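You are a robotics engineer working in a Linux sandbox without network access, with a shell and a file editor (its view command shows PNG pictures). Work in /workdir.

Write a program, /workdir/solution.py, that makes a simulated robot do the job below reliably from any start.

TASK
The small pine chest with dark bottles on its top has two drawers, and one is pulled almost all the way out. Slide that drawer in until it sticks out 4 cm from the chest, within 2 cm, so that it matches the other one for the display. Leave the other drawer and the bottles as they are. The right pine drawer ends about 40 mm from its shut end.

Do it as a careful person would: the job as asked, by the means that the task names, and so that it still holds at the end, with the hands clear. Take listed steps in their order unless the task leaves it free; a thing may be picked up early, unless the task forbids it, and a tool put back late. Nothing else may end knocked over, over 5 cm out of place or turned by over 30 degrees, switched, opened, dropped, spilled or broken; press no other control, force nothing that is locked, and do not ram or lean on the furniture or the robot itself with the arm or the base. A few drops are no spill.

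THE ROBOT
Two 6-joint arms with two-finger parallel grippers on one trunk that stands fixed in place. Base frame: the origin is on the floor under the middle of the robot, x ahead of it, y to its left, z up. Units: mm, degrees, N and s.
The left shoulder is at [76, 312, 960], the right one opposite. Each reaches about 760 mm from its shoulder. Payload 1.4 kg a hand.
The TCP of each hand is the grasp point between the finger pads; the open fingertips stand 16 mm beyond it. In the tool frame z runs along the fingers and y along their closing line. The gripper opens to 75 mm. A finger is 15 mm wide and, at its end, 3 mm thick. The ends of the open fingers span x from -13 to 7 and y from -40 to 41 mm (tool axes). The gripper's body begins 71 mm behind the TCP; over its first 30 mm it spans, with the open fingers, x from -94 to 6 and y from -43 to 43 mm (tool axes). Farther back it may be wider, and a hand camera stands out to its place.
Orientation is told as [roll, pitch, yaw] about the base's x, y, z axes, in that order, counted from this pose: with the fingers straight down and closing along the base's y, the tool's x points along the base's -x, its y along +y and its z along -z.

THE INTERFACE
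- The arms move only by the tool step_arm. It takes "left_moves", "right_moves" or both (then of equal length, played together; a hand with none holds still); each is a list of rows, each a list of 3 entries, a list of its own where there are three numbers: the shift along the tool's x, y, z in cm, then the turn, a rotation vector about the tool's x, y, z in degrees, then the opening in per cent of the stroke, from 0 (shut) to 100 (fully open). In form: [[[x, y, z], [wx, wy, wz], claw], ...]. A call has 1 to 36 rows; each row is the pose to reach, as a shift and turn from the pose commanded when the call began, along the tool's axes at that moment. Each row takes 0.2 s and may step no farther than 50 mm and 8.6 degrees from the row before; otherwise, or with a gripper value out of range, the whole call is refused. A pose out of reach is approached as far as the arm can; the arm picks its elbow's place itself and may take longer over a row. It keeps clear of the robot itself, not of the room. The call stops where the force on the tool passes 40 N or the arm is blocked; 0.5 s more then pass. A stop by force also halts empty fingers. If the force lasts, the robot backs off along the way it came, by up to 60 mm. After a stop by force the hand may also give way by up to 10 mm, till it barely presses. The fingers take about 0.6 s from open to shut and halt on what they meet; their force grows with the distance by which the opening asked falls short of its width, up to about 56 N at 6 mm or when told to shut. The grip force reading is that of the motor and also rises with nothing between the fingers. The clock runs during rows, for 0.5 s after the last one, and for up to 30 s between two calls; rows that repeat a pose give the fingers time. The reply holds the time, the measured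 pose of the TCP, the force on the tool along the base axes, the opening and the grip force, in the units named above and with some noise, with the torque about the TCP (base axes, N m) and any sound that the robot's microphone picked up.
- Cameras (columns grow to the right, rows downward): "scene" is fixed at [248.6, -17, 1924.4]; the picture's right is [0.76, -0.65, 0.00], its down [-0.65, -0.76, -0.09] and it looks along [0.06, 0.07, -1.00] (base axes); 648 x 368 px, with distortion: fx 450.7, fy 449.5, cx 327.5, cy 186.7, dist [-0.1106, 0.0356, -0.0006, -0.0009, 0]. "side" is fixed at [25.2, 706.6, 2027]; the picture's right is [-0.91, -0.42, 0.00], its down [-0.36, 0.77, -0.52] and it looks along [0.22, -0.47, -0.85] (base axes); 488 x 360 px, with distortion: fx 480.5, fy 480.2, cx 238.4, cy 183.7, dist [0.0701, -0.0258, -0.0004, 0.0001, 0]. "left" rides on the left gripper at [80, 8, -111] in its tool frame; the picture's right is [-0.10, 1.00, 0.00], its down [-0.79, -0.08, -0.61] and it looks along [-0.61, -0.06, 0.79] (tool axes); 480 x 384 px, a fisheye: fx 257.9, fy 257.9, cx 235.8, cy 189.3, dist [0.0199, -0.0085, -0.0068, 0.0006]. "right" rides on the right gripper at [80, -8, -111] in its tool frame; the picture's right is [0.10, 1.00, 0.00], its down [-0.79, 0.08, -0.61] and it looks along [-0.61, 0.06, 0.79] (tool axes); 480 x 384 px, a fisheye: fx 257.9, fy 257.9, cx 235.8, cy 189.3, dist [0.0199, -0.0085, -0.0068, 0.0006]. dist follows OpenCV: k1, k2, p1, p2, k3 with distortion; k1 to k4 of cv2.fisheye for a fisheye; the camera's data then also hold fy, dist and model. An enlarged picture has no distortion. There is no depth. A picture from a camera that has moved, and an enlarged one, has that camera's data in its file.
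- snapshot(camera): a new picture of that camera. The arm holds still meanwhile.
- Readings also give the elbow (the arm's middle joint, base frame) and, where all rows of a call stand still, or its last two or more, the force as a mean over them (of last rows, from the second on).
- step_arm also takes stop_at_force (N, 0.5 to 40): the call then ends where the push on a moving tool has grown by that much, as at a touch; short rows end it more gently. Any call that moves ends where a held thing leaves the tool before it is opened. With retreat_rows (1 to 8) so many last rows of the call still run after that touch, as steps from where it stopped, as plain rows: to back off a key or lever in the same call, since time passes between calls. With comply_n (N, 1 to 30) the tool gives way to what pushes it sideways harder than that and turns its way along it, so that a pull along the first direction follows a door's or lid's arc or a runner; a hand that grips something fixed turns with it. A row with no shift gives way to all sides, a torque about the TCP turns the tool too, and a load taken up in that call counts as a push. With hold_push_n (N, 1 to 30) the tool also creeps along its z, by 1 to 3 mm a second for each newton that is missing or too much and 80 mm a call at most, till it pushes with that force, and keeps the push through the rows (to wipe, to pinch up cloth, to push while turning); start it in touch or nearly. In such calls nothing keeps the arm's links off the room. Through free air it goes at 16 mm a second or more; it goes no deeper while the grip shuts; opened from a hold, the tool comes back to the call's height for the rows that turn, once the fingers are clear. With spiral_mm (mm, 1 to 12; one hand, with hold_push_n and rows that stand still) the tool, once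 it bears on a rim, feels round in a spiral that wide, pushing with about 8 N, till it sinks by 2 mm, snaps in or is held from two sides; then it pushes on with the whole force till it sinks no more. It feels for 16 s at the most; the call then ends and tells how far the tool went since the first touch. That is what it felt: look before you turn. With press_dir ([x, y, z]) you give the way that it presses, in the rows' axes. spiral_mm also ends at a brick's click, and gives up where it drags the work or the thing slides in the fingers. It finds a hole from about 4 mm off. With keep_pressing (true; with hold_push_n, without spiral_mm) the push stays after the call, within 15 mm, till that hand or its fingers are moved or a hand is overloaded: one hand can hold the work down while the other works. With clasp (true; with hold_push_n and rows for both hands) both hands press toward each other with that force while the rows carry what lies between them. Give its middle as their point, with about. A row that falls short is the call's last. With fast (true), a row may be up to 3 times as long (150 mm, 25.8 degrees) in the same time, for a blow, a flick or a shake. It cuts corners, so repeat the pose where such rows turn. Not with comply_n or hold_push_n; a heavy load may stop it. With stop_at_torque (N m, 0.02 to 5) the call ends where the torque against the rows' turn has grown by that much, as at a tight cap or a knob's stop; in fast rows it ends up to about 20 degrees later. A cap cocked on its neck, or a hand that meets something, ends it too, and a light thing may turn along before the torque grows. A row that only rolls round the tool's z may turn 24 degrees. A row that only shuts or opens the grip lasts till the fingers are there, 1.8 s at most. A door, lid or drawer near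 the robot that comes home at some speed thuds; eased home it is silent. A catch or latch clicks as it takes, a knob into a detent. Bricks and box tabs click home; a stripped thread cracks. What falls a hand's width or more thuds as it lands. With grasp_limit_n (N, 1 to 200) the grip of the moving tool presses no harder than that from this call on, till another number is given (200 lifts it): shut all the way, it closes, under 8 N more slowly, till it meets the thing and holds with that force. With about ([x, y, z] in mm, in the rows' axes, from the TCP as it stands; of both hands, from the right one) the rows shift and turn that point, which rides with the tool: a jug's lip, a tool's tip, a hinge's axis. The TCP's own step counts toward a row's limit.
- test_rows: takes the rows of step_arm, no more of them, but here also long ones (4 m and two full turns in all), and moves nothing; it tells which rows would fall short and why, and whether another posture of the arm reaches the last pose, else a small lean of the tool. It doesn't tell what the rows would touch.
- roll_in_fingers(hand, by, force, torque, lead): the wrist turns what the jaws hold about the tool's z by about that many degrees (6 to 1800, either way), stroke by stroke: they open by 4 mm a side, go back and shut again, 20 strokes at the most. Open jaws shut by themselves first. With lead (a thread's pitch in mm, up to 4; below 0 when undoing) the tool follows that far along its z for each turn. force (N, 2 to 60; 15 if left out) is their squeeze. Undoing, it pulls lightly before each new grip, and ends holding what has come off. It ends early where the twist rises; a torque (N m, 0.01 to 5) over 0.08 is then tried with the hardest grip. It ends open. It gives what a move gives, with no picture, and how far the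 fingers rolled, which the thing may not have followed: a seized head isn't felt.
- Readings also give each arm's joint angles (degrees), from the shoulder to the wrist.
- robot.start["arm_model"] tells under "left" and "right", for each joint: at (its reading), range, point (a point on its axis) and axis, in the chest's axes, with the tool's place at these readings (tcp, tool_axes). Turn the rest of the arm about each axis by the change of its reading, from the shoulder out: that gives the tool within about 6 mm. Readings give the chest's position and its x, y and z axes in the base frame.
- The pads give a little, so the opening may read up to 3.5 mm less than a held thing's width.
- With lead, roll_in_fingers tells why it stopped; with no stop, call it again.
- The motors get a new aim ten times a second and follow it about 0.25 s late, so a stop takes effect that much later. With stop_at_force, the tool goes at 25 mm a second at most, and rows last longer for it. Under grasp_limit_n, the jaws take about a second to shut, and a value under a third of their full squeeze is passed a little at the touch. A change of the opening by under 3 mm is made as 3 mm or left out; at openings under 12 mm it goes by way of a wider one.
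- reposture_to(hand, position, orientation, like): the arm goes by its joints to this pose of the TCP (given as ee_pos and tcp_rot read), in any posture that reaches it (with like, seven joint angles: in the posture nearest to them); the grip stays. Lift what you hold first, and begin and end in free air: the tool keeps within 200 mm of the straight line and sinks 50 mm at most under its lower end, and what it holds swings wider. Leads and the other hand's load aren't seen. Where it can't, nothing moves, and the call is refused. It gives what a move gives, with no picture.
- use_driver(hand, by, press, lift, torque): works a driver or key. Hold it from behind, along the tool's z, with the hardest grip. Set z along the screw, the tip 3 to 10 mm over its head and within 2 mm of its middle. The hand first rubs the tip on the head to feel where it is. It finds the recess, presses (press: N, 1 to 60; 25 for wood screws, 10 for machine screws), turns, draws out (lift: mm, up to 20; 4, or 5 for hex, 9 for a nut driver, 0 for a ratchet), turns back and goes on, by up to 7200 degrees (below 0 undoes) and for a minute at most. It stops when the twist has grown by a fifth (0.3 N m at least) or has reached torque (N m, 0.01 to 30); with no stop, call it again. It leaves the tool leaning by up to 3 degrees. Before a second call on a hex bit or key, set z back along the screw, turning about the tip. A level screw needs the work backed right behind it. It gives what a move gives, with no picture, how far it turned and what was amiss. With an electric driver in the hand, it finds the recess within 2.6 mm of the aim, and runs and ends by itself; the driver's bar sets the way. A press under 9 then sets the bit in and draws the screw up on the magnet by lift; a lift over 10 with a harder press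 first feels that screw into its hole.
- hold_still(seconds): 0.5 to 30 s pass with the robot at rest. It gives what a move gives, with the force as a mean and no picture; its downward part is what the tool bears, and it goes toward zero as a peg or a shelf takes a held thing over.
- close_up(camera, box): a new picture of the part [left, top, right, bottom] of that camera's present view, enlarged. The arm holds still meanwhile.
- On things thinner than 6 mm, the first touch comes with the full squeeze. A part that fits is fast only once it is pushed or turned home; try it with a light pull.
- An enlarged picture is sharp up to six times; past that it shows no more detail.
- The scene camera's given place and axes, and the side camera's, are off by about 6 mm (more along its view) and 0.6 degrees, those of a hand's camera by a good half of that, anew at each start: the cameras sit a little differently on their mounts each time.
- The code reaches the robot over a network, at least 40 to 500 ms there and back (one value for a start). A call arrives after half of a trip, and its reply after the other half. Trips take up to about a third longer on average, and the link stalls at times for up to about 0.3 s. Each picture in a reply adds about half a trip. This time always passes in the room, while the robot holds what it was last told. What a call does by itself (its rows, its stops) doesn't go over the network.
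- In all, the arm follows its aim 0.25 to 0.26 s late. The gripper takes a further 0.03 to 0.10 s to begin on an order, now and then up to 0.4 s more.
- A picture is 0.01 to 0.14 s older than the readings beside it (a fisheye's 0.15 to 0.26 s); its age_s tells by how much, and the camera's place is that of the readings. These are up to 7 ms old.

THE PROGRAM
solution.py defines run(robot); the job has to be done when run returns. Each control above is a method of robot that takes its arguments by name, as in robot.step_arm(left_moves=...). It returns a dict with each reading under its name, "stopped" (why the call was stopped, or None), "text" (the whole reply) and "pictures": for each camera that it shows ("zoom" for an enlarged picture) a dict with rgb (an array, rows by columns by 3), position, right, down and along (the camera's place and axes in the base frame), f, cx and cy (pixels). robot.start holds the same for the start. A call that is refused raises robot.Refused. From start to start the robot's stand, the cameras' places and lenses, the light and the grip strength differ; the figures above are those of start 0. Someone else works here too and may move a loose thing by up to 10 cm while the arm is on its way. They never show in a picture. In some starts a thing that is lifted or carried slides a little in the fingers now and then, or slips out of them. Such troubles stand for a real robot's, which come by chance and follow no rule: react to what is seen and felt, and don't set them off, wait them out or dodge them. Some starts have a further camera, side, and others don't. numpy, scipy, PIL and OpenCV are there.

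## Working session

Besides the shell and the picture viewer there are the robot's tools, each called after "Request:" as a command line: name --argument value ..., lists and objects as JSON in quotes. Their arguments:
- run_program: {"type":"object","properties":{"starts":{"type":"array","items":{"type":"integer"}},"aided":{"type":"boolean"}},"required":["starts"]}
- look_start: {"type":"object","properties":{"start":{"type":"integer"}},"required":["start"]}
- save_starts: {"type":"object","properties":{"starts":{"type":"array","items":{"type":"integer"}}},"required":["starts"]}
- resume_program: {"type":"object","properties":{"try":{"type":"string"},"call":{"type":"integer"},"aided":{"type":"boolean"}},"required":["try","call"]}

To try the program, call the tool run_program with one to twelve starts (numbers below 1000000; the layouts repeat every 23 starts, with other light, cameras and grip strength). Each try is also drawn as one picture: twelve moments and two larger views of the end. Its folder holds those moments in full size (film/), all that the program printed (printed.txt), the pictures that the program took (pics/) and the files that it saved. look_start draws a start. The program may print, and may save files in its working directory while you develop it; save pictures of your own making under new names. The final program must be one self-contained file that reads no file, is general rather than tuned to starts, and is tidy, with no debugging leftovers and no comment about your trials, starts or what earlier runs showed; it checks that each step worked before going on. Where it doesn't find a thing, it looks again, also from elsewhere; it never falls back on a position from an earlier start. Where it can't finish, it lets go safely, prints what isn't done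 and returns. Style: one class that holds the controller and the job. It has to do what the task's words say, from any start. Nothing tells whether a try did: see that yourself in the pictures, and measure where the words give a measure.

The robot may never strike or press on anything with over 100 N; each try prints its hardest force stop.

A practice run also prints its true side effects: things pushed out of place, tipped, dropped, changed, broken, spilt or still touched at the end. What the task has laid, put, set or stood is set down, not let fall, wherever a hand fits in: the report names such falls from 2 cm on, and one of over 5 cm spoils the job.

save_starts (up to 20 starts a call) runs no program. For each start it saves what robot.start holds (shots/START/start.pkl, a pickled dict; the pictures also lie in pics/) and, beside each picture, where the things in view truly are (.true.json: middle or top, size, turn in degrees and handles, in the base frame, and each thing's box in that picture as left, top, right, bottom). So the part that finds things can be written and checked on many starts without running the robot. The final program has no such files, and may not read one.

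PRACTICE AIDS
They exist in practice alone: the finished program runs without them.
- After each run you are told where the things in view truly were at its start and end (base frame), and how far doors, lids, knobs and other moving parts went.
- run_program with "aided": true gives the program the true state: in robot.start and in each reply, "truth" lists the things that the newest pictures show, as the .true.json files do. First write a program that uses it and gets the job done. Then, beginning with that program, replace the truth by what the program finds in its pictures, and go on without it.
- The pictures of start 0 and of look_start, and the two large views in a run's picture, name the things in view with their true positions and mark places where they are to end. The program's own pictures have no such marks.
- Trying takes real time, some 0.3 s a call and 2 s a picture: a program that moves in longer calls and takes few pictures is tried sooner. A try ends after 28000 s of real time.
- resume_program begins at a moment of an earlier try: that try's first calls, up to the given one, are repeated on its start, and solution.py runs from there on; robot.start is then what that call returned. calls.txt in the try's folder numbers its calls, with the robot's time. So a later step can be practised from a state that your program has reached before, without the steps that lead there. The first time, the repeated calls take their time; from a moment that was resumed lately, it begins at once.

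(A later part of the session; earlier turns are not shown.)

View /workdir/v/a.png

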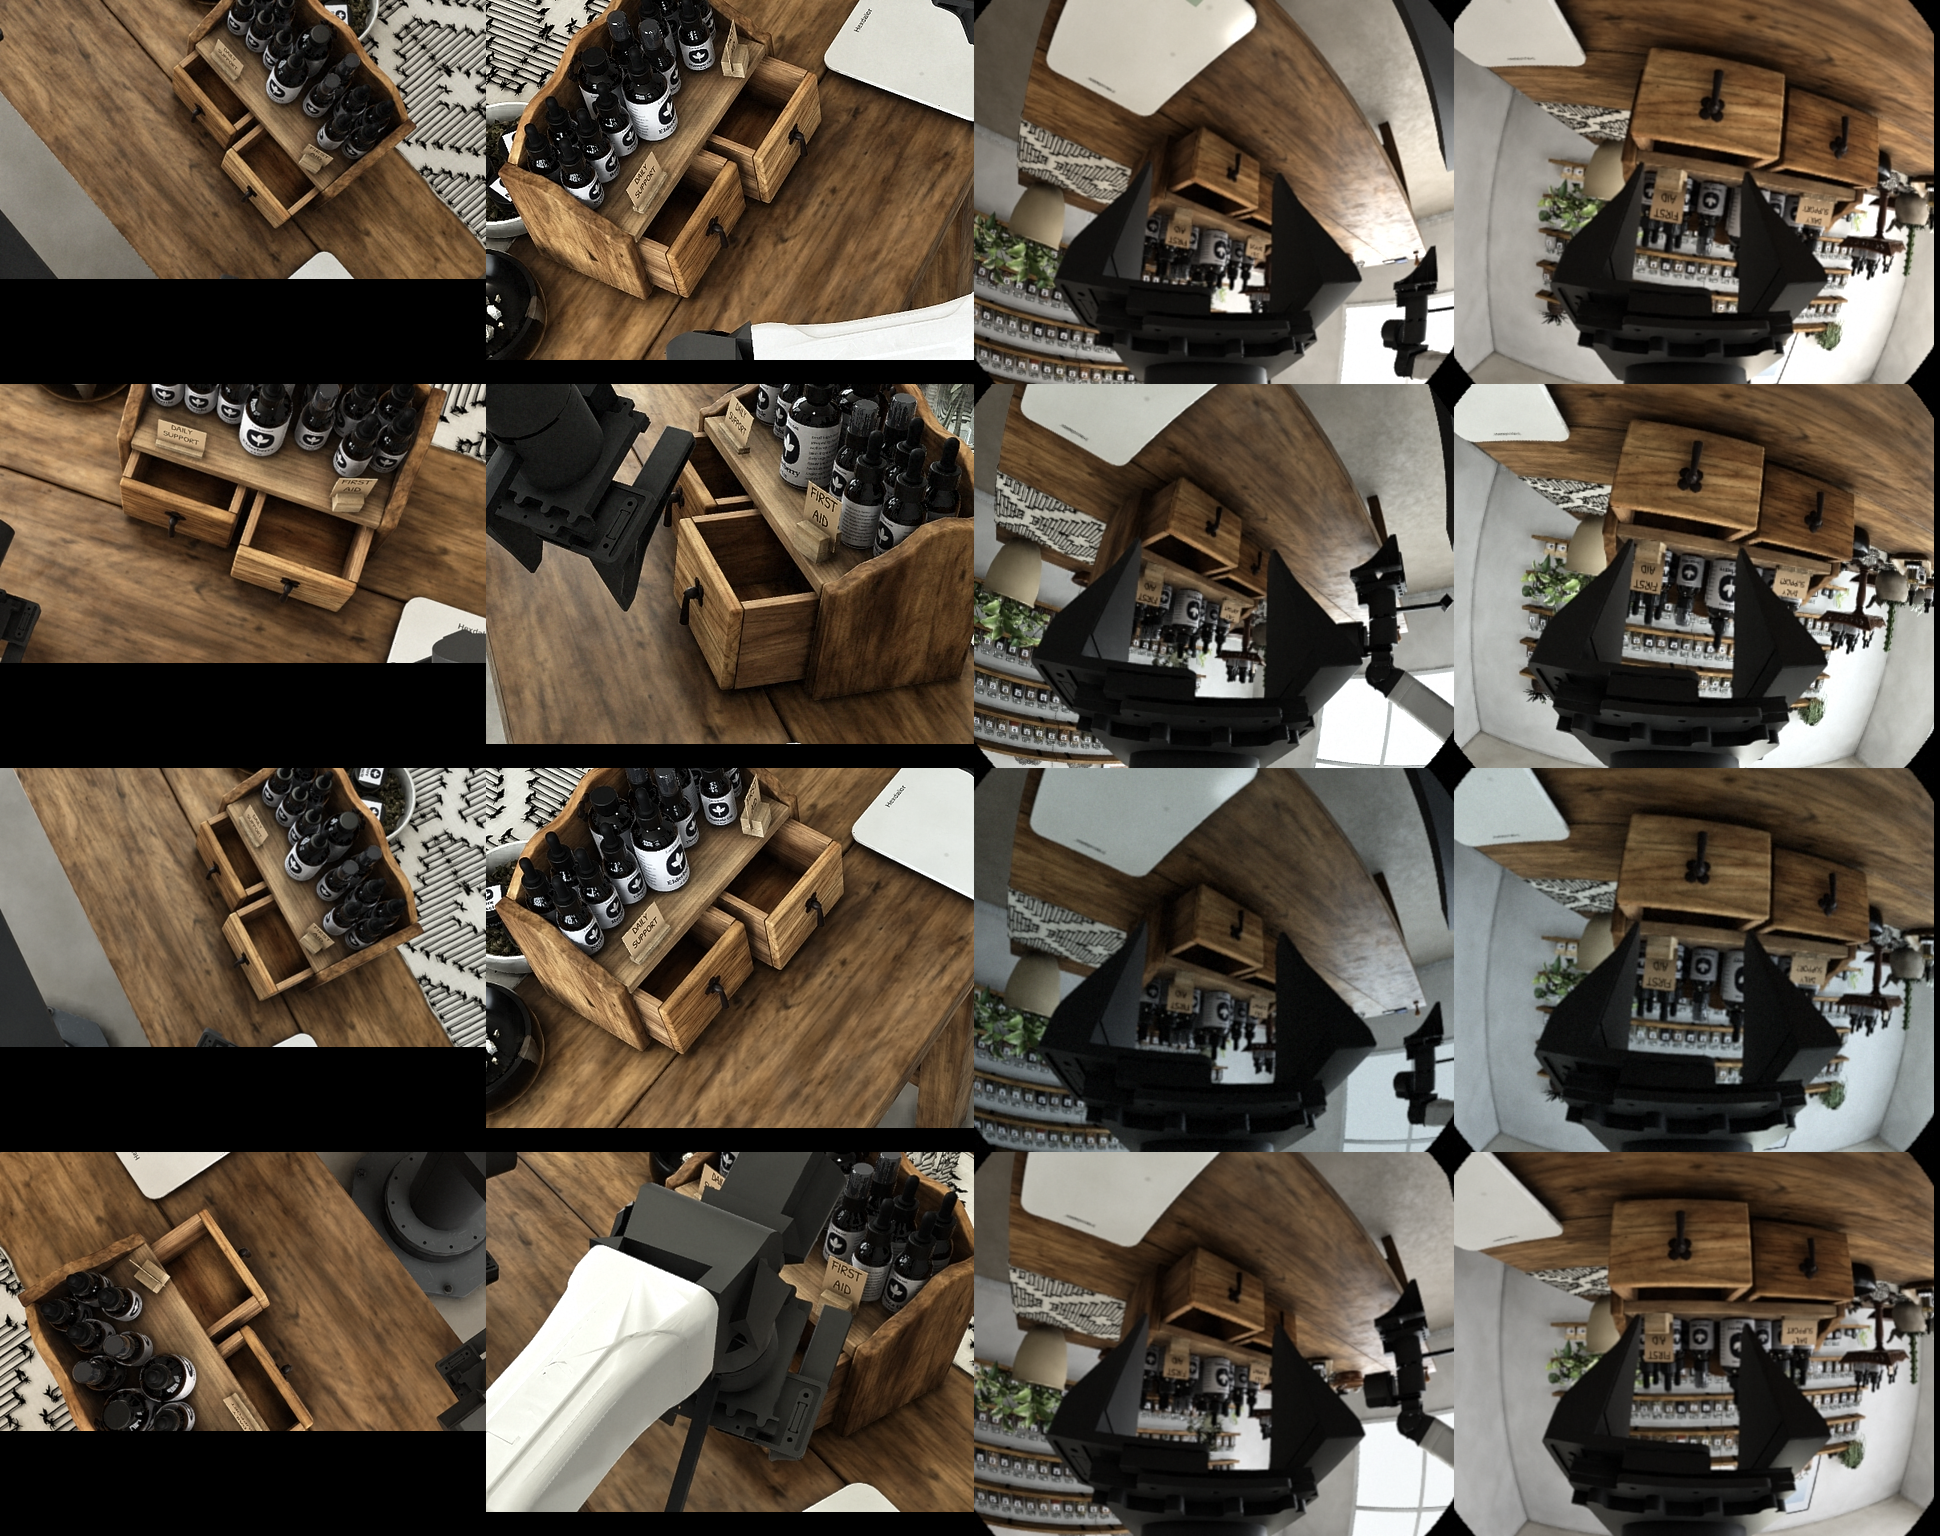

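```bash
cd /workdir; cat > dev_common.py <<'EOF'
import pickle, glob, json
import numpy as np, cv2
from PIL import Image
def project(pic, P):
    R=np.array([pic['right'],pic['down'],pic['along']])
    q=(P-pic['position'])@R.T
    z=np.maximum(q[...,2],1e-3)
    x,y=q[...,0]/z,q[...,1]/z
    d=pic.get('dist')
    if pic.get('model')=='fisheye':
        r=np.hypot(q[...,0],q[...,1])+1e-9; t=np.arctan2(r,q[...,2]); t2=t*t
        s=t*(1+t2*(d[0]+t2*(d[1]+t2*(d[2]+t2*d[3]))))/r
        x,y=q[...,0]*s,q[...,1]*s
    elif d is not None:
        r2=x*x+y*y; s=1+r2*(d[0]+r2*(d[1]+r2*d[4]))
        x,y=x*s+2*d[2]*x*y+d[3]*(r2+2*x*x), y*s+d[2]*(r2+2*y*y)+2*d[3]*x*y
    return np.stack([pic['cx']+pic['f']*x,pic['cy']+pic.get('fy',pic['f'])*y],-1)
EOF
python3 -c "
from dev_common import *
L=dict(pickle.load(open('runs/003_start3/log.pkl','rb')))
ims=[L['zz_scene']['pictures']['zoom']['rgb'],L['zz_side']['pictures']['zoom']['rgb']]
def big(m,k=3):
    b=cv2.resize(m,None,fx=k,fy=k,interpolation=cv2.INTER_CUBIC)
    for x in range(0,m.shape[1],50):
        cv2.line(b,(x*k+1,0),(x*k+1,12),(0,255,255)); cv2.putText(b,str(x),(x*k,26),0,.5,(0,255,255))
    for y in range(0,m.shape[0],50):
        cv2.line(b,(0,y*k+1),(12,y*k+1),(0,255,255)); cv2.putText(b,str(y),(14,y*k+5),0,.5,(0,255,255))
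    return b
Image.fromarray(big(ims[0])).save('v/a.png'); Image.fromarray(big(ims[1])).save('v/b.png')
"
```

```text
(no output)
```

View /workdir/v/a.png

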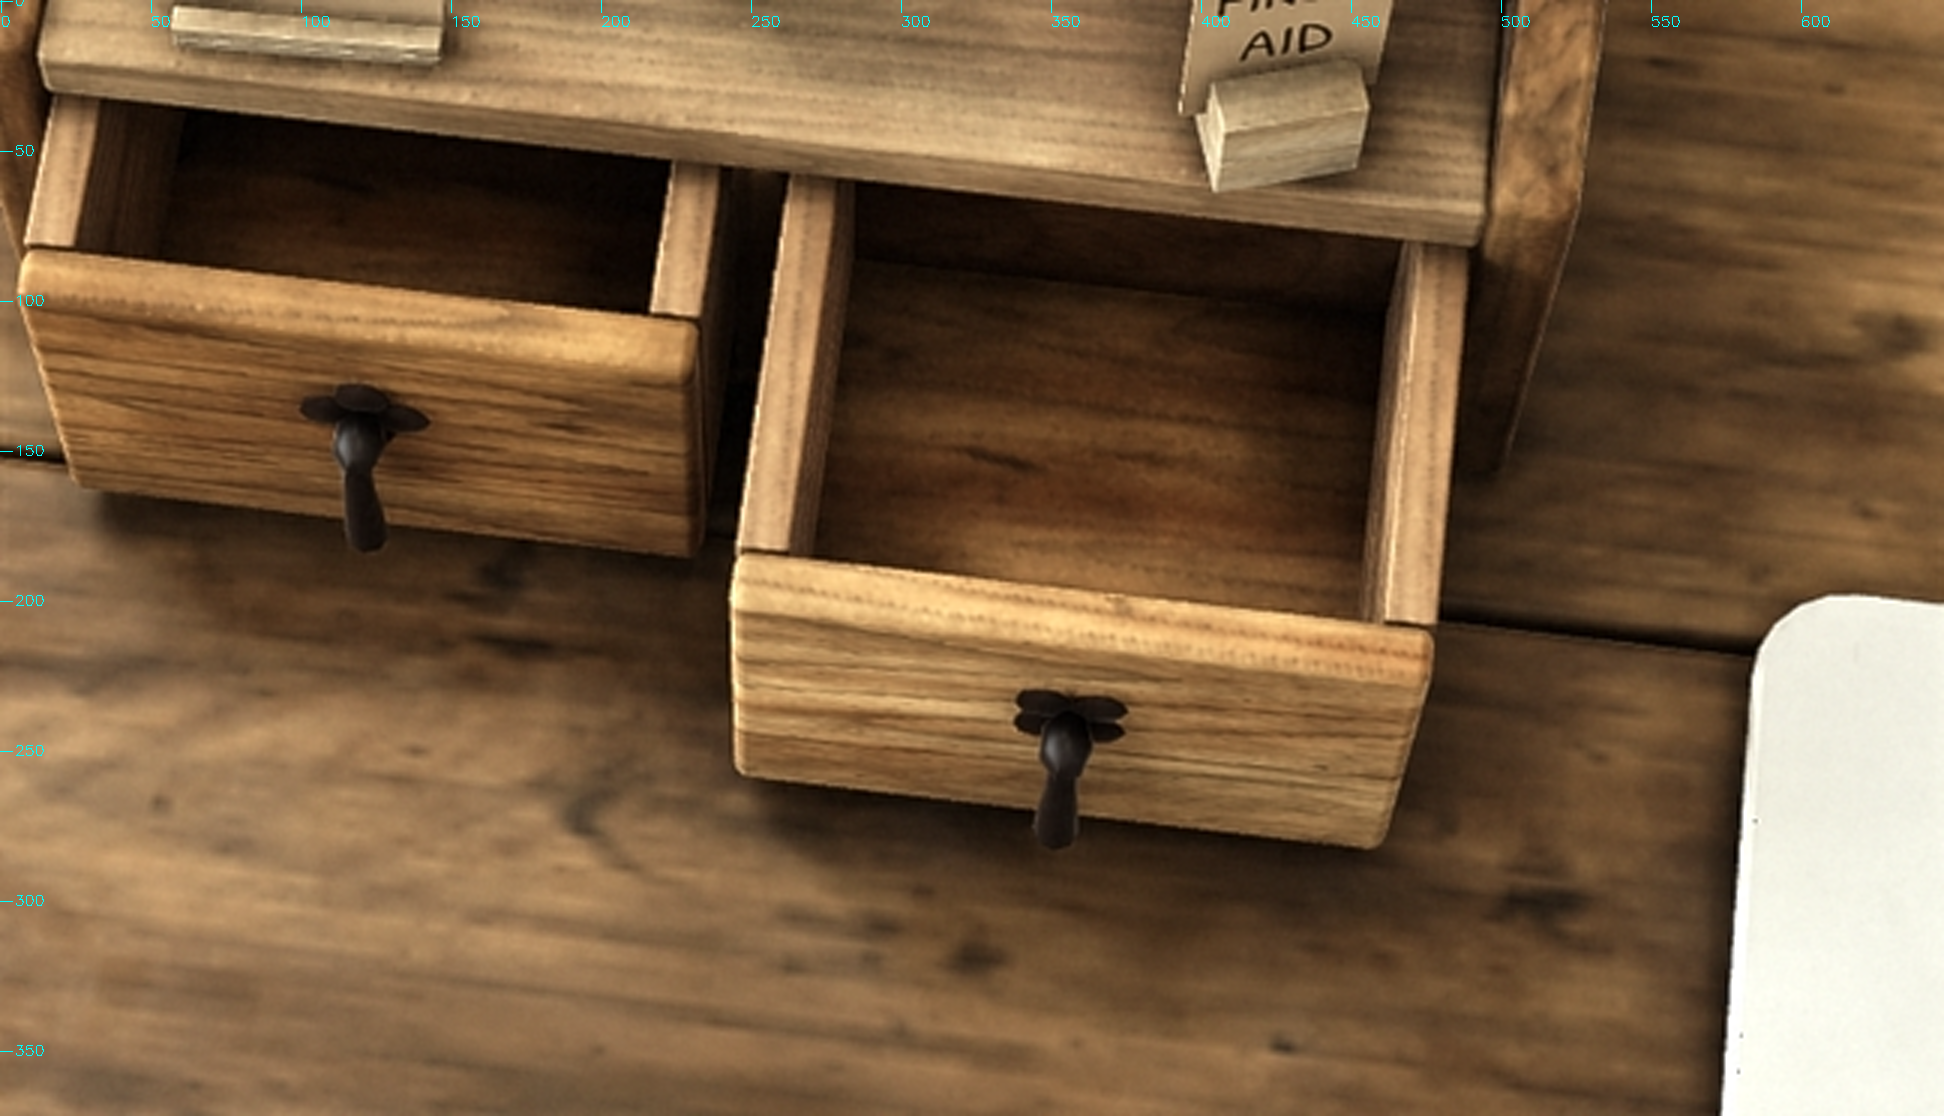

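View /workdir/v/b.png

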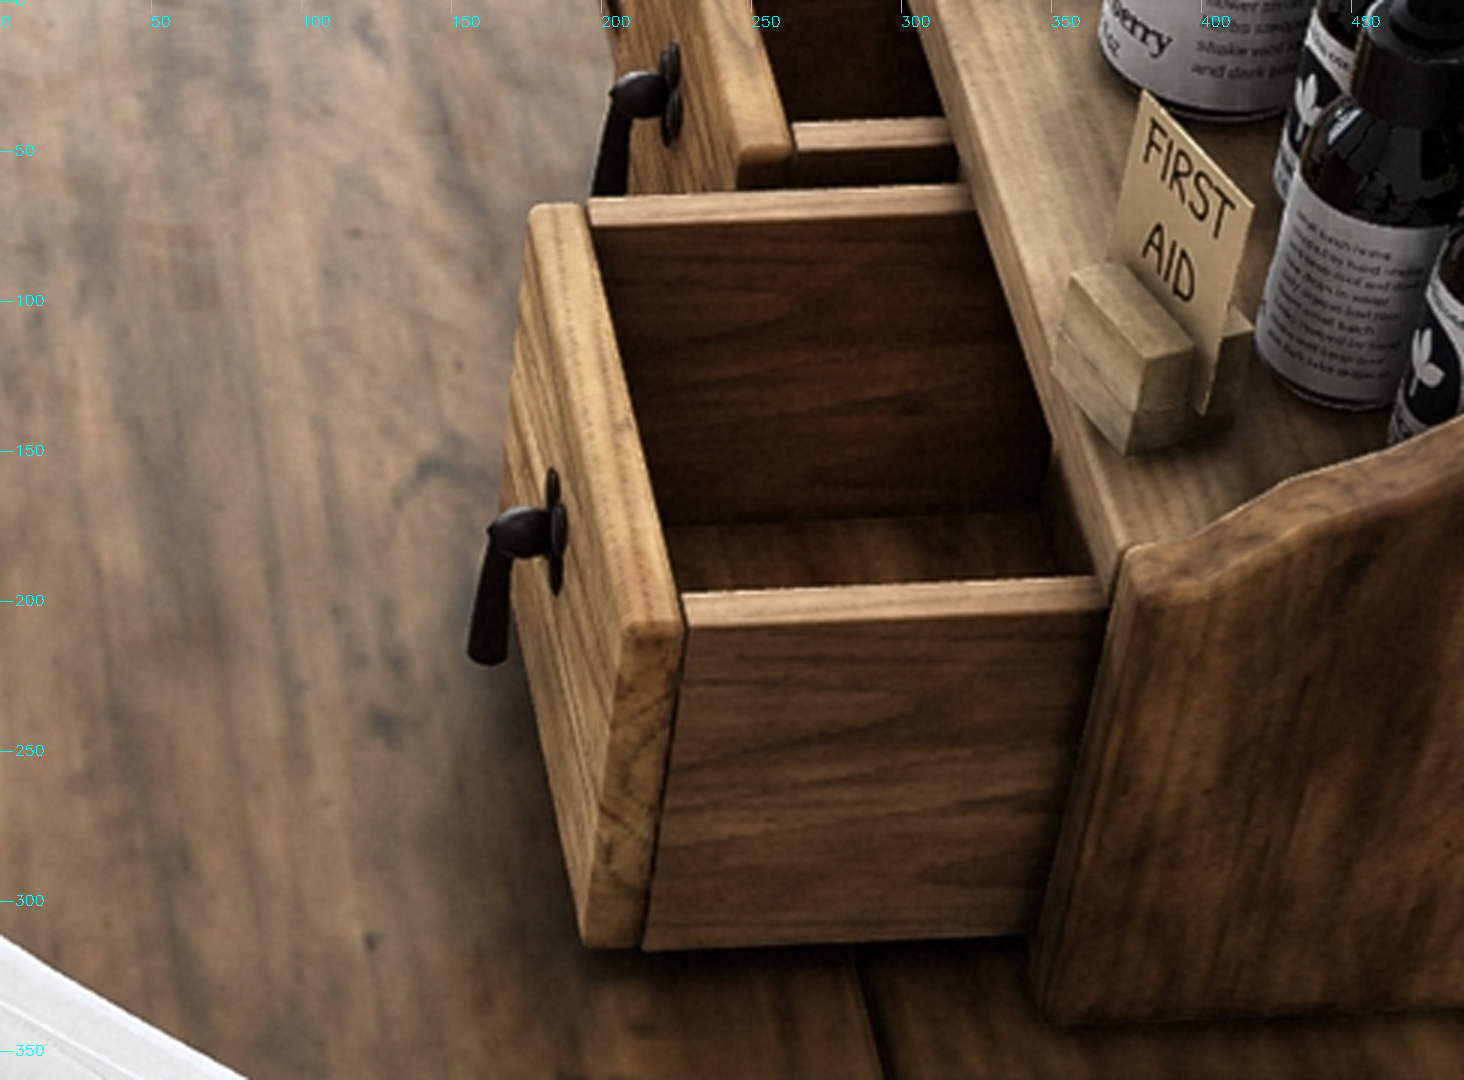

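```bash
cd /workdir; cat > dev_dims.py <<'EOF'
from dev_common import *
from scipy.optimize import least_squares
from scipy.spatial.transform import Rotation as Rot
L=dict(pickle.load(open('runs/003_start3/log.pkl','rb')))
A=L['zz_scene']['pictures']['zoom']; B=L['zz_side']['pictures']['zoom']
names='hw zt zb t s zs sw zp zr b c zc f0'.split()
x0=[67,90,5,14,10,100,143,120,60,8,13,35,0]
def pts(v):
    hw,zt,zb,t,s,zs,sw,zp,zr,b,c,zc,f0=v
    r=-90+f0; l=-43+f0
    a=[((r+t,-73+hw,zt),(737,549)),((r+t,-73+hw-s,zt),(788,553)),((r+t,-73-hw+s,zt),(1386,621)),((r+t,-73-hw,zt),(1438,626)),
    ((r,-73+hw,zt),(729,605)),((r,-73-hw,zt),(1431,683)),((r,-73+hw,zb),(735,775)),((r,-73-hw,zb),(1384,850)),
    ((l+t,73+hw,zt),(25,244)),((l+t,73+hw-s,zt),(74,248)),((l+t,73-hw+s,zt),(649,313)),((l+t,73-hw,zt),(700,318)),
    ((l,73+hw,zt),(19,298)),((l,73-hw,zt),(695,380)),((l,73+hw,zb),(74,487)),((l,73-hw,zb),(697,557)),
    ((0,sw,zs),(45,90)),((0,-sw,zs),(1481,247)),((0,sw,113),(39,58)),((0,-sw,113),(1486,213)),
    ((0,-157.5,0),(1503,468)),((0,-157.5,zp),(1578,218)),((r,-73,zr),(1071,716)),((r-b,-73,zr),(1065,745)),((r-c,-73,zc),(1055,835))]
    bb=[((r+t,-73+hw,zt),(588,198)),((r+t,-73+hw-s,zt),(593,226)),((r+t,-73-hw+s,zt),(682,594)),((r+t,-73-hw,zt),(687,628)),
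    ((r,-73+hw,zt),(529,203)),((r,-73-hw,zt),(622,630)),((r,-73-hw,zb),(582,948)),((r+t,-73-hw,zb),(642,950)),
    ((l+t,73-hw+s,zt),(793,122)),((l+t,73-hw,zt),(795,152)),((l,73-hw,zt),(738,153)),
    ((0,-157.5,0),(1048,1025)),((0,-157.5,zp),(1135,597)),((0,-sw,zp),(1122,548)),((r,-73,zr),(557,530)),((r-b,-73,zr),(520,532)),((r-c,-73,zc),(487,652))]
    return a,bb
def res(x):
    out=[]
    for pic,ps,q in zip((A,B),pts(x[:13]),(x[13:19],x[19:25])):
        P=np.array([p for p,_ in ps],float); U=(np.array([u for _,u in ps])-1)/3
        W=Rot.from_rotvec(q[3:],degrees=True).apply(P)+q[:3]+[545,110,880]
        out.append((project(pic,W)-U).ravel()); out.append(q[:3]/30); out.append(q[3:]/1)
    return np.concatenate(out)
r=least_squares(res,x0+[0]*12)
print(dict(zip(names,r.x.round(1))),r.x[13:].round(1),r.fun.round(1))
EOF
python3 dev_dims.py
```

```text
{'hw': np.float64(66.4), 'zt': np.float64(97.7), 'zb': np.float64(10.3), 't': np.float64(12.4), 's': np.float64(9.6), 'zs': np.float64(99.1), 'sw': np.float64(141.0), 'zp': np.float64(115.0), 'zr': np.float64(65.0), 'b': np.float64(7.5), 'c': np.float64(13.0), 'zc': np.float64(32.2), 'f0': np.float64(-2.4)} [  9.  -21.9   2.9  -0.9  -0.8   0.1   5.   11.6  -8.5   0.3  -0.4  -0.1] [ 0.4 -0.6  0.1 -0.  -0.3 -0.2 -0.6  0.1  0.3  0.7 -0.2  1.3  0.2 -0.
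 -0.6 -0.1  0.3 -0.2  0.1  0.3  1.1 -0.1  0.5  0.1 -1.4  0.9 -0.6 -1.3
 -0.   0.2  1.5  0.6  0.3  0.1 -0.4 -0.3 -1.  -0.9  0.9 -0.1 -0.7  0.6
 -0.5 -0.2 -0.2 -1.4  0.4  0.9  0.2 -0.6  0.3 -0.7  0.1 -0.9 -0.8  0.1
 -0.7  0.3 -0.1  0.4 -1.1 -0.3 -0.1 -0.4 -0.8 -0.5 -0.1 -0.   0.6  0.7
  0.9 -1.  -0.8  0.3  1.1 -0.5  0.6  0.  -1.3  0.3  1.4  1.7 -0.7 -1.5
  0.7  0.3  0.8  0.2 -0.6  0.2  0.2  0.4 -0.3  0.3 -0.4 -0.1]
```

```bash
cd /workdir; cat > vision.py <<'EOF'
import cv2
import numpy as np
from scipy.optimize import minimize
from scipy.spatial.transform import Rotation

X, Y, Z = np.eye(3)
DRAWER_Y = (-73.0, 73.0)
HALF, WALL, BOARD, PROUD = 66.5, 9.5, 12.0, 2.0
TOP, BOTTOM, PULL_Z = -1.0, -89.0, -34.0
SHELF_HALF, SHELF_TOP, CHEST_HALF, FOOT = 141.0, 14.0, 157.5, -99.0


class V:
    @staticmethod
    def project(picture, points):
        axes = np.array([picture["right"], picture["down"], picture["along"]], points.dtype)
        x, y, z = np.moveaxis((points - np.asarray(picture["position"], points.dtype)) @ axes.T, -1, 0)
        k = [float(v) for v in picture.get("dist", np.zeros(5))]
        if picture.get("model") == "fisheye":
            radius = np.hypot(x, y) + 1e-6
            angle = np.minimum(np.arctan2(radius, z), 1.5)
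            a2 = angle * angle
            gain = angle * (1 + a2 * (k[0] + a2 * (k[1] + a2 * (k[2] + a2 * k[3])))) / radius
            x, y = x * gain, y * gain
        else:
            z = np.maximum(z, 1.0)
            x, y = x / z, y / z
            r2 = np.minimum(x * x + y * y, 1.5)
            gain = 1 + r2 * (k[0] + r2 * (k[1] + r2 * k[4]))
            x, y = (x * gain + 2 * k[2] * x * y + k[3] * (r2 + 2 * x * x),
                    y * gain + 2 * k[3] * x * y + k[2] * (r2 + 2 * y * y))
        return picture["cx"] + picture["f"] * x, picture["cy"] + picture.get("fy", picture["f"]) * y

    @staticmethod
    def outline(spacing):
        rows = []
        names = []
        def edge(name, a, b, light, face, slide_a, slide_b, length=None):
            a, b = np.array(a, float), np.array(b, float)
            count = max(2, round((length or np.linalg.norm(b - a)) / spacing))
            for t in (np.arange(count) + 0.5) / count:
                rows.append(np.r_[a + t * (b - a), slide_a + t * (slide_b - slide_a), light, face])
                names.append(name)
        fixed = np.zeros(2)
        front, back = -PROUD, BOARD - PROUD
        for slide, y in zip(np.eye(2), DRAWER_Y):
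            inner = HALF - WALL
            edge('back', (back, y - inner, TOP), (back, y + inner, TOP), -X, Z, slide, slide)
            edge('topfront', (front, y - HALF, TOP), (front, y + HALF, TOP), X, Z, slide, slide)
            edge('bottom', (front, y - HALF, BOTTOM), (front, y + HALF, BOTTOM), Z, -X, slide, slide)
            edge('shelf', (0, y - inner, 0), (0, y + inner, 0), (X + Z) / 2 ** 0.5, Z, fixed, fixed)
            for s in (-1, 1):
                o = 'o' if s * y > 0 else 'i'
                edge('wallin' + o, (back, y + s * inner, TOP), (0, y + s * inner, TOP), s * Y, Z, slide, fixed, 60)
                edge('wallout' + o, (front, y + s * HALF, TOP), (0, y + s * HALF, TOP), -s * Y, Z, slide, fixed, 60)
                edge('vert' + o, (front, y + s * HALF, BOTTOM), (front, y + s * HALF, TOP), -s * Y, -X, slide, slide)
                edge('pull', (front - 9, y + s * 4, PULL_Z), (front - 13, y + s * 4, -68), s * Y, -X, slide, slide)
                edge('rose', (front, y + s * 15, PULL_Z - 8), (front, y + s * 15, PULL_Z + 8), s * Y, -X, slide, slide)
            edge('rosetop', (front, y - 10, PULL_Z + 14), (front, y + 10, PULL_Z + 14), Z, -X, slide, slide)
        for s in (-1, 1):
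            edge('paneltop', (0, s * CHEST_HALF, 16), (25, s * CHEST_HALF, 18), -s * Y, Z, fixed, fixed)
            edge('panelvert', (0, s * CHEST_HALF, FOOT), (0, s * CHEST_HALF, 16), -s * Y, -X, fixed, fixed)
            edge('panelin', (0, s * SHELF_HALF, FOOT), (0, s * SHELF_HALF, 0), s * Y, -X, fixed, fixed)
        rows = np.array(rows)
        return rows[:, :3], rows[:, 3:5], rows[:, 5:8], rows[:, 8:], np.array(names)

    @staticmethod
    def axes(states):
        return Rotation.from_euler("xyz", np.asarray(states)[..., 3:6], degrees=True).as_matrix()

    def place(self, states, points, slides):
        states = np.atleast_2d(states)
        local = points - (states[:, 6:] @ slides.T)[..., None] * X
        return local @ self.axes(states).transpose(0, 2, 1) + states[:, None, :3]

    def visible(self, picture, state, points, slides, faces):
        eye = (picture["position"] - state[:3]) @ self.axes(state)
        local = points - (slides @ state[6:])[:, None] * X
        rays = eye - local
        rays /= np.linalg.norm(rays, axis=1, keepdims=True)
        boxes = [((0, -CHEST_HALF, FOOT), (140, CHEST_HALF, SHELF_TOP))]
        for y, out in zip(DRAWER_Y, state[6:]):
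            boxes.append(((-PROUD - out, y - HALF, BOTTOM), (0, y + HALF, TOP)))
        seen = (rays * faces).sum(1) > 0.05
        for low, high in boxes:
            ends = (np.array([np.add(low, 1), np.subtract(high, 1)])[:, None] - local) / (rays + 1e-9)
            enter, leave = ends.min(0).max(1), ends.max(0).min(1)
            seen &= (enter > leave) | (leave < 0)
        return seen

    def probes(self, picture, state, reach, spacing):
        points, slides, light, faces, names = self.outline(spacing)
        seen = self.visible(picture, state, points, slides, faces)
        u0, v0 = self.project(picture, self.place(state, points, slides)[0])
        u1, v1 = self.project(picture, self.place(state, points + light, slides)[0])
        scale = picture["f"] / np.linalg.norm(picture["position"] - state[:3])
        step = light * (reach * np.clip(scale / (np.hypot(u1 - u0, v1 - v0) + 1e-6), 0.7, 2.5))[:, None]
        self.names = names[seen]
        return np.r_[(points + step)[seen], (points - step)[seen]], np.tile(slides[seen], (2, 1))

    @staticmethod
    def brightness(picture, state, reach):
        scale = picture["f"] / np.linalg.norm(picture["position"] - state[:3])
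        grey = np.log(picture["rgb"].astype(np.float32) @ np.float32([0.5, 0.4, 0.1]) + 12)
        return cv2.GaussianBlur(grey, (0, 0), max(0.7, 0.6 * reach * scale))

    def contrasts(self, picture, image, states, points, slides):
        u, v = self.project(picture, self.place(states, points, slides).astype(np.float32))
        values = cv2.remap(image, u.astype(np.float32), v.astype(np.float32), cv2.INTER_LINEAR, borderValue=float("nan"))
        light, dark = np.split(values, 2, axis=1)
        return np.tanh(np.nan_to_num(light - dark) / 0.4)

    def refine(self, picture, state, spread, reaches=(5, 3, 1.5), prior=None):
        prior = state.copy() if prior is None else prior
        unit = np.array([1, 1, 1, .4, .4, .4, 1, 1])
        for reach in reaches:
            image = self.brightness(picture, state, reach)
            points, slides = self.probes(picture, state, reach, 6)
            nudges = np.r_[np.zeros((1, 8)), np.eye(8), -np.eye(8)] * 0.15
            def cost(x):
                states = state + (x + nudges) * unit * reach
                c = -self.contrasts(picture, image, states, points, slides).mean(1)
                c += 0.003 * (((states - prior) / spread) ** 2).sum(1)
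                return 30 * c[0], 30 * (c[1:9] - c[9:]) / 0.3
            r = minimize(cost, np.zeros(8), jac=True, method="BFGS", options=dict(maxiter=30, gtol=2e-2))
            state = state + r.x * unit * reach
        self.last = self.contrasts(picture, image, state, points, slides)[0]
        return state, self.last.mean()
EOF
cat > dev_data.py <<'EOF'
from dev_common import *
def load(pattern='runs/004_start*/log.pkl'):
    out=[]
    for f in sorted(glob.glob(pattern)):
        for e in pickle.load(open(f,'rb')):
            e['run']=f.split('/')[1]
            e['true']=np.r_[e['origin']+[0,0,99],0,0,0,e['ext'],43.]
            out.append(e)
    return out
def draw(v,pic,state,k=2,col=(0,255,0)):
    m=cv2.resize(pic['rgb'],None,fx=k,fy=k,interpolation=cv2.INTER_CUBIC)
    o=v.outline(5); pts,sl,faces=o[0],o[1],o[3]
    seen=v.visible(pic,state,pts,sl,faces)
    u,w=v.project(pic,v.place(state,pts,sl)[0][seen])
    for a,b in zip(u,w): cv2.circle(m,(int(round((a+.5)*k-.5)),int(round((b+.5)*k-.5))),1,col,-1)
    return m
def sheet(ims,cols,fn,size=(648,384)):
    W=Image.new('RGB',(size[0]*cols,size[1]*((len(ims)+cols-1)//cols)))
    for i,m in enumerate(ims): W.paste(Image.fromarray(m),(size[0]*(i%cols),size[1]*(i//cols)))
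    W.save(fn)
EOF
cat > dev_t1.py <<'EOF'
from dev_data import *
from vision import *
import time,collections
np.set_printoptions(precision=1,suppress=True,linewidth=200)
v=V(); D=load(); ims=[]
stats=collections.defaultdict(lambda: collections.defaultdict(list))
for e in D:
    if e['tag']=='start' and e['cam'] in('left','right'): continue
    t=time.time(); pic=e['pic']; hand=e['cam']=='right'
    s0=e['true']
    g=np.stack(np.meshgrid(*[np.arange(-30,31,5.)]*3),-1).reshape(-1,3)
    S=np.tile(s0,(len(g),1)); S[:,:3]+=g
    im=v.brightness(pic,s0,4); P,sl=v.probes(pic,s0,4,10)
    sc=v.contrasts(pic,im,S,P,sl).mean(1)
    spread=np.array([60,60,60]+([4,4,8] if hand else [1,1,5])+[50,8])
    s,q=v.refine(pic,S[sc.argmax()],spread,prior=s0)
    kind='hand' if hand else ('scene' if 'scene' in e['tag']+e['cam'] else 'side')
    print(e['run'],e['tag'].ljust(9),e['cam'].ljust(6),s-s0,round(sc.max(),2),round(q,2),round(time.time()-t,2))
    if q>.3:
        for n in set(v.names): stats[n][kind].append(v.last[v.names==n].mean())
    if e['tag'] in('z1_scene','z0_side','hf1'): ims.append(draw(v,pic,s,1))
for n in sorted(stats): print(n.ljust(10),{k:(round(float(np.mean(x)),2),round(float(np.std(x)),2)) for k,x in sorted(stats[n].items())})
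sheet(ims,3,'v/a.png')
EOF
python3 dev_t1.py
```

```text
004_start0 start     scene  [ 4.2 10.7 -7.8  0.7 -0.   0.  -0.1 -1. ] 0.58 0.49 0.28
004_start0 start     side   [-3.9  9.7 13.   0.7 -0.6 -0.1 -1.5  0.5] 0.58 0.42 0.23
004_start0 z0_scene  zoom   [ 2.4  8.8 -1.9 -0.6 -0.3 -0.7 -1.1 -0.6] 0.62 0.64 0.2
004_start0 z0_side   zoom   [ 3.5  1.9 -2.5  0.  -0.9  0.   1.1  1.4] 0.61 0.57 0.23
004_start0 h0        right  [-10.2   2.   24.4   1.3  -3.   -5.  -10.3  -6.5] 0.34 0.46 0.26
004_start0 hf0       right  [ 8.7 16.3 11.4  4.9 -0.9  0.4  2.   0.6] 0.24 0.61 0.24
004_start0 z1_scene  zoom   [ 2.   8.8 -1.9 -0.6 -0.4 -0.7 -1.1 -1. ] 0.63 0.65 0.28
004_start0 z1_side   zoom   [ 4.7  0.9 -4.6  0.  -0.9  0.1  1.7  1.6] 0.62 0.58 0.21
004_start0 h1        right  [-4.8  3.2 23.8  2.3 -3.  -4.5 -5.9 -3.9] 0.28 0.45 0.31
004_start0 hf1       right  [ 3.2 15.1 11.2  4.6 -1.4  1.2  0.1 -3. ] 0.27 0.67 0.27
004_start0 z2_scene  zoom   [ 2.9  9.  -2.3 -0.8 -0.5 -0.4  0.3 -0.7] 0.65 0.67 0.25
004_start0 z2_side   zoom   [ 3.1  2.6 -1.5  0.2 -0.9  0.3  1.8  1.2] 0.61 0.61 0.28
004_start0 h2        right  [ 4.3  8.6 22.1  3.1 -2.6 -3.2 -0.2 -0.8] 0.3 0.45 0.3
004_start1 start     scene  [ 2.4  0.8 -9.4  0.8 -0.1  0.8  1.4 -1. ] 0.67 0.59 0.23
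004_start1 start     side   [ 5.6  4.9 -4.2 -0.1 -0.1  1.   1.6 -0.1] 0.55 0.55 0.23
004_start1 z0_scene  zoom   [ 2.8  0.2 -9.9  0.4 -0.4  0.7  1.9 -0.2] 0.69 0.68 0.21
004_start1 z0_side   zoom   [ 8.4  9.  -8.4  0.1 -0.6  0.9  1.7  0.6] 0.56 0.63 0.2
004_start1 h0        right  [ -0.3 -30.1  -5.7   0.5   1.5  -8.   -8.2  -3.5] 0.32 0.54 0.3
004_start1 hf0       right  [  9.6 -12.5  -4.    4.4   0.5  -3.    0.1  -1.3] 0.27 0.64 0.26
004_start1 z1_scene  zoom   [  2.9   0.2 -10.2   0.4  -0.5   0.7   1.8  -0.3] 0.71 0.69 0.2
004_start1 z1_side   zoom   [ 9.7  7.5 -8.1 -0.1 -0.9 -0.   1.9  2.7] 0.51 0.57 0.26
004_start1 h1        right  [  1.2 -32.8  -6.6   0.8   1.1  -8.2  -7.   -2.7] 0.3 0.57 0.22
004_start1 hf1       right  [ -3.9  -7.1  -5.8   2.    0.2  -1.5 -11.3  -8.9] 0.24 0.29 0.3
004_start1 z2_scene  zoom   [ 2.6 -0.1 -9.8  0.5 -0.4  0.8  1.5 -0.4] 0.71 0.69 0.25
004_start1 z2_side   zoom   [ 4.4  1.3 -2.9 -0.  -0.8  0.6 -0.  -0.4] 0.56 0.57 0.19
004_start1 h2        right  [ 13.8 -24.  -11.4   2.3   1.5  -5.4   0.4  -0.8] 0.3 0.59 0.21
004_start2 start     scene  [13.1  4.2  4.8  0.3 -0.4  0.7 -1.2 -1.2] 0.53 0.41 0.23
004_start2 start     side   [-8.8  0.8 13.5  0.7 -0.9 -0.3 -2.1 -0. ] 0.59 0.47 0.32
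004_start2 z0_scene  zoom   [11.2  2.2 11.6 -0.6 -1.2  0.3 -1.5 -1.2] 0.57 0.64 0.26
004_start2 z0_side   zoom   [-2.1 -3.7  3.   0.1 -0.9  0.1  1.5  1.7] 0.63 0.59 0.24
004_start2 h0        right  [ -9.  -13.3   4.9  -1.   -2.1  -3.4  -6.1  -1.7] 0.53 0.51 0.23
004_start2 hf0       right  [ 1.9  2.7  2.3  1.  -1.3  0.   2.   0.5] 0.49 0.61 0.21
004_start2 z1_scene  zoom   [11.5  2.2 11.8 -0.8 -1.   0.4 -0.8 -1.1] 0.58 0.63 0.28
004_start2 z1_side   zoom   [-2.4 -3.4  3.6  0.1 -1.   0.1  1.8  1.7] 0.65 0.61 0.36
004_start2 h1        right  [ -7.1 -13.3   3.7  -1.1  -2.6  -3.5  -5.3  -4.8] 0.46 0.45 0.2
004_start2 hf1       right  [ 1.4  2.6  2.5  1.1 -1.5 -0.5  2.7  2.3] 0.48 0.64 0.27
004_start2 z2_scene  zoom   [11.4  2.2 11.6 -0.6 -1.3  0.4 -0.7 -1.2] 0.62 0.67 0.33
004_start2 z2_side   zoom   [-2.1 -3.6  3.   0.2 -1.   0.1  1.9  1.8] 0.67 0.63 0.22
004_start2 h2        right  [ 5.5 -1.  -2.9  1.  -1.2 -0.6 -0.1 -1.4] 0.49 0.47 0.22
004_start4 start     scene  [ 3.   3.6 -5.2 -0.7  0.6 -0.5 -0.   0.4] 0.64 0.6 0.16
004_start4 start     side   [-4.9 -9.1 13.2 -0.9 -1.3 -0.3 -2.1 -0.9] 0.63 0.57 0.27
004_start4 z0_scene  zoom   [ 3.2  4.5 -6.5 -1.1  0.8 -0.4  0.4  1.2] 0.66 0.65 0.17
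004_start4 z0_side   zoom   [ 5.9 -0.3  1.8  0.1 -1.4  0.3  1.2  1.6] 0.66 0.69 0.24
004_start4 h0        right  [-18.  -11.  -23.5  -4.1   0.5  -1.2  -8.6  -1.8] 0.3 0.41 0.29
004_start4 hf0       right  [  9.8  -6.7 -19.   -4.7   1.2   2.4  -1.4  -2. ] 0.33 0.56 0.25
004_start4 z1_scene  zoom   [  3.3   4.3 -10.7   1.    0.8  -0.3   0.6   1.1] 0.66 0.61 0.18
004_start4 z1_side   zoom   [ 18.8  32.4 -23.   -0.4   0.5   0.6 -18.3   5.4] 0.1 0.1 0.23
004_start4 h1        right  [  4.5   6.1 -35.   -1.2   2.9   3.9   2.9   0.1] 0.34 0.43 0.24
004_start4 hf1       right  [  9.9  -7.5 -20.1  -4.7   1.4   1.8  -0.4   0.5] 0.28 0.61 0.2
004_start4 z2_scene  zoom   [ 3.2  4.4 -7.3 -1.1  0.8 -0.4  0.5  1.3] 0.67 0.66 0.15
004_start4 z2_side   zoom   [-29.   10.6 -14.9   0.1  -0.2  -0.1   1.4   3.6] 0.13 0.09 0.24
004_start4 h2        right  [  4.8   6.4 -36.8  -0.9   2.5   4.2   3.3   3.4] 0.31 0.43 0.25
back       {'hand': (0.75, 0.1), 'scene': (0.93, 0.06), 'side': (0.91, 0.08)}
bottom     {'hand': (0.59, 0.16), 'scene': (0.65, 0.15), 'side': (0.6, 0.21)}
panelin    {'hand': (-0.07, 0.16), 'scene': (-0.29, 0.32), 'side': (0.32, 0.19)}
paneltop   {'hand': (0.02, 0.21), 'scene': (0.28, 0.22), 'side': (0.19, 0.22)}
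panelvert  {'hand': (0.09, 0.27), 'scene': (0.08, 0.1), 'side': (0.07, 0.09)}
pull       {'hand': (0.62, 0.13), 'scene': (0.54, 0.08), 'side': (0.4, 0.25)}
rose       {'hand': (0.28, 0.09), 'scene': (0.23, 0.04), 'side': (0.46, 0.09)}
rosetop    {'hand': (0.17, 0.1), 'scene': (0.54, 0.05), 'side': (0.44, 0.1)}
shelf      {'hand': (0.94, 0.05), 'scene': (0.94, 0.06), 'side': (0.91, 0.07)}
topfront   {'hand': (0.39, 0.07), 'scene': (0.69, 0.16), 'side': (0.64, 0.09)}
verti      {'hand': (0.62, 0.24), 'scene': (0.65, 0.19), 'side': (0.46, 0.25)}
verto      {'hand': (0.25, 0.14), 'scene': (0.41, 0.09), 'side': (0.24, 0.14)}
wallini    {'hand': (0.8, 0.04), 'scene': (0.89, 0.12), 'side': (0.7, 0.24)}
wallino    {'hand': (0.5, 0.11), 'scene': (0.73, 0.22), 'side': (0.68, 0.21)}
wallouti   {'hand': (0.83, 0.07), 'scene': (0.94, 0.07), 'side': (0.87, 0.11)}
wallouto   {'hand': (0.4, 0.07), 'scene': (0.64, 0.18), 'side': (0.5, 0.08)}
```

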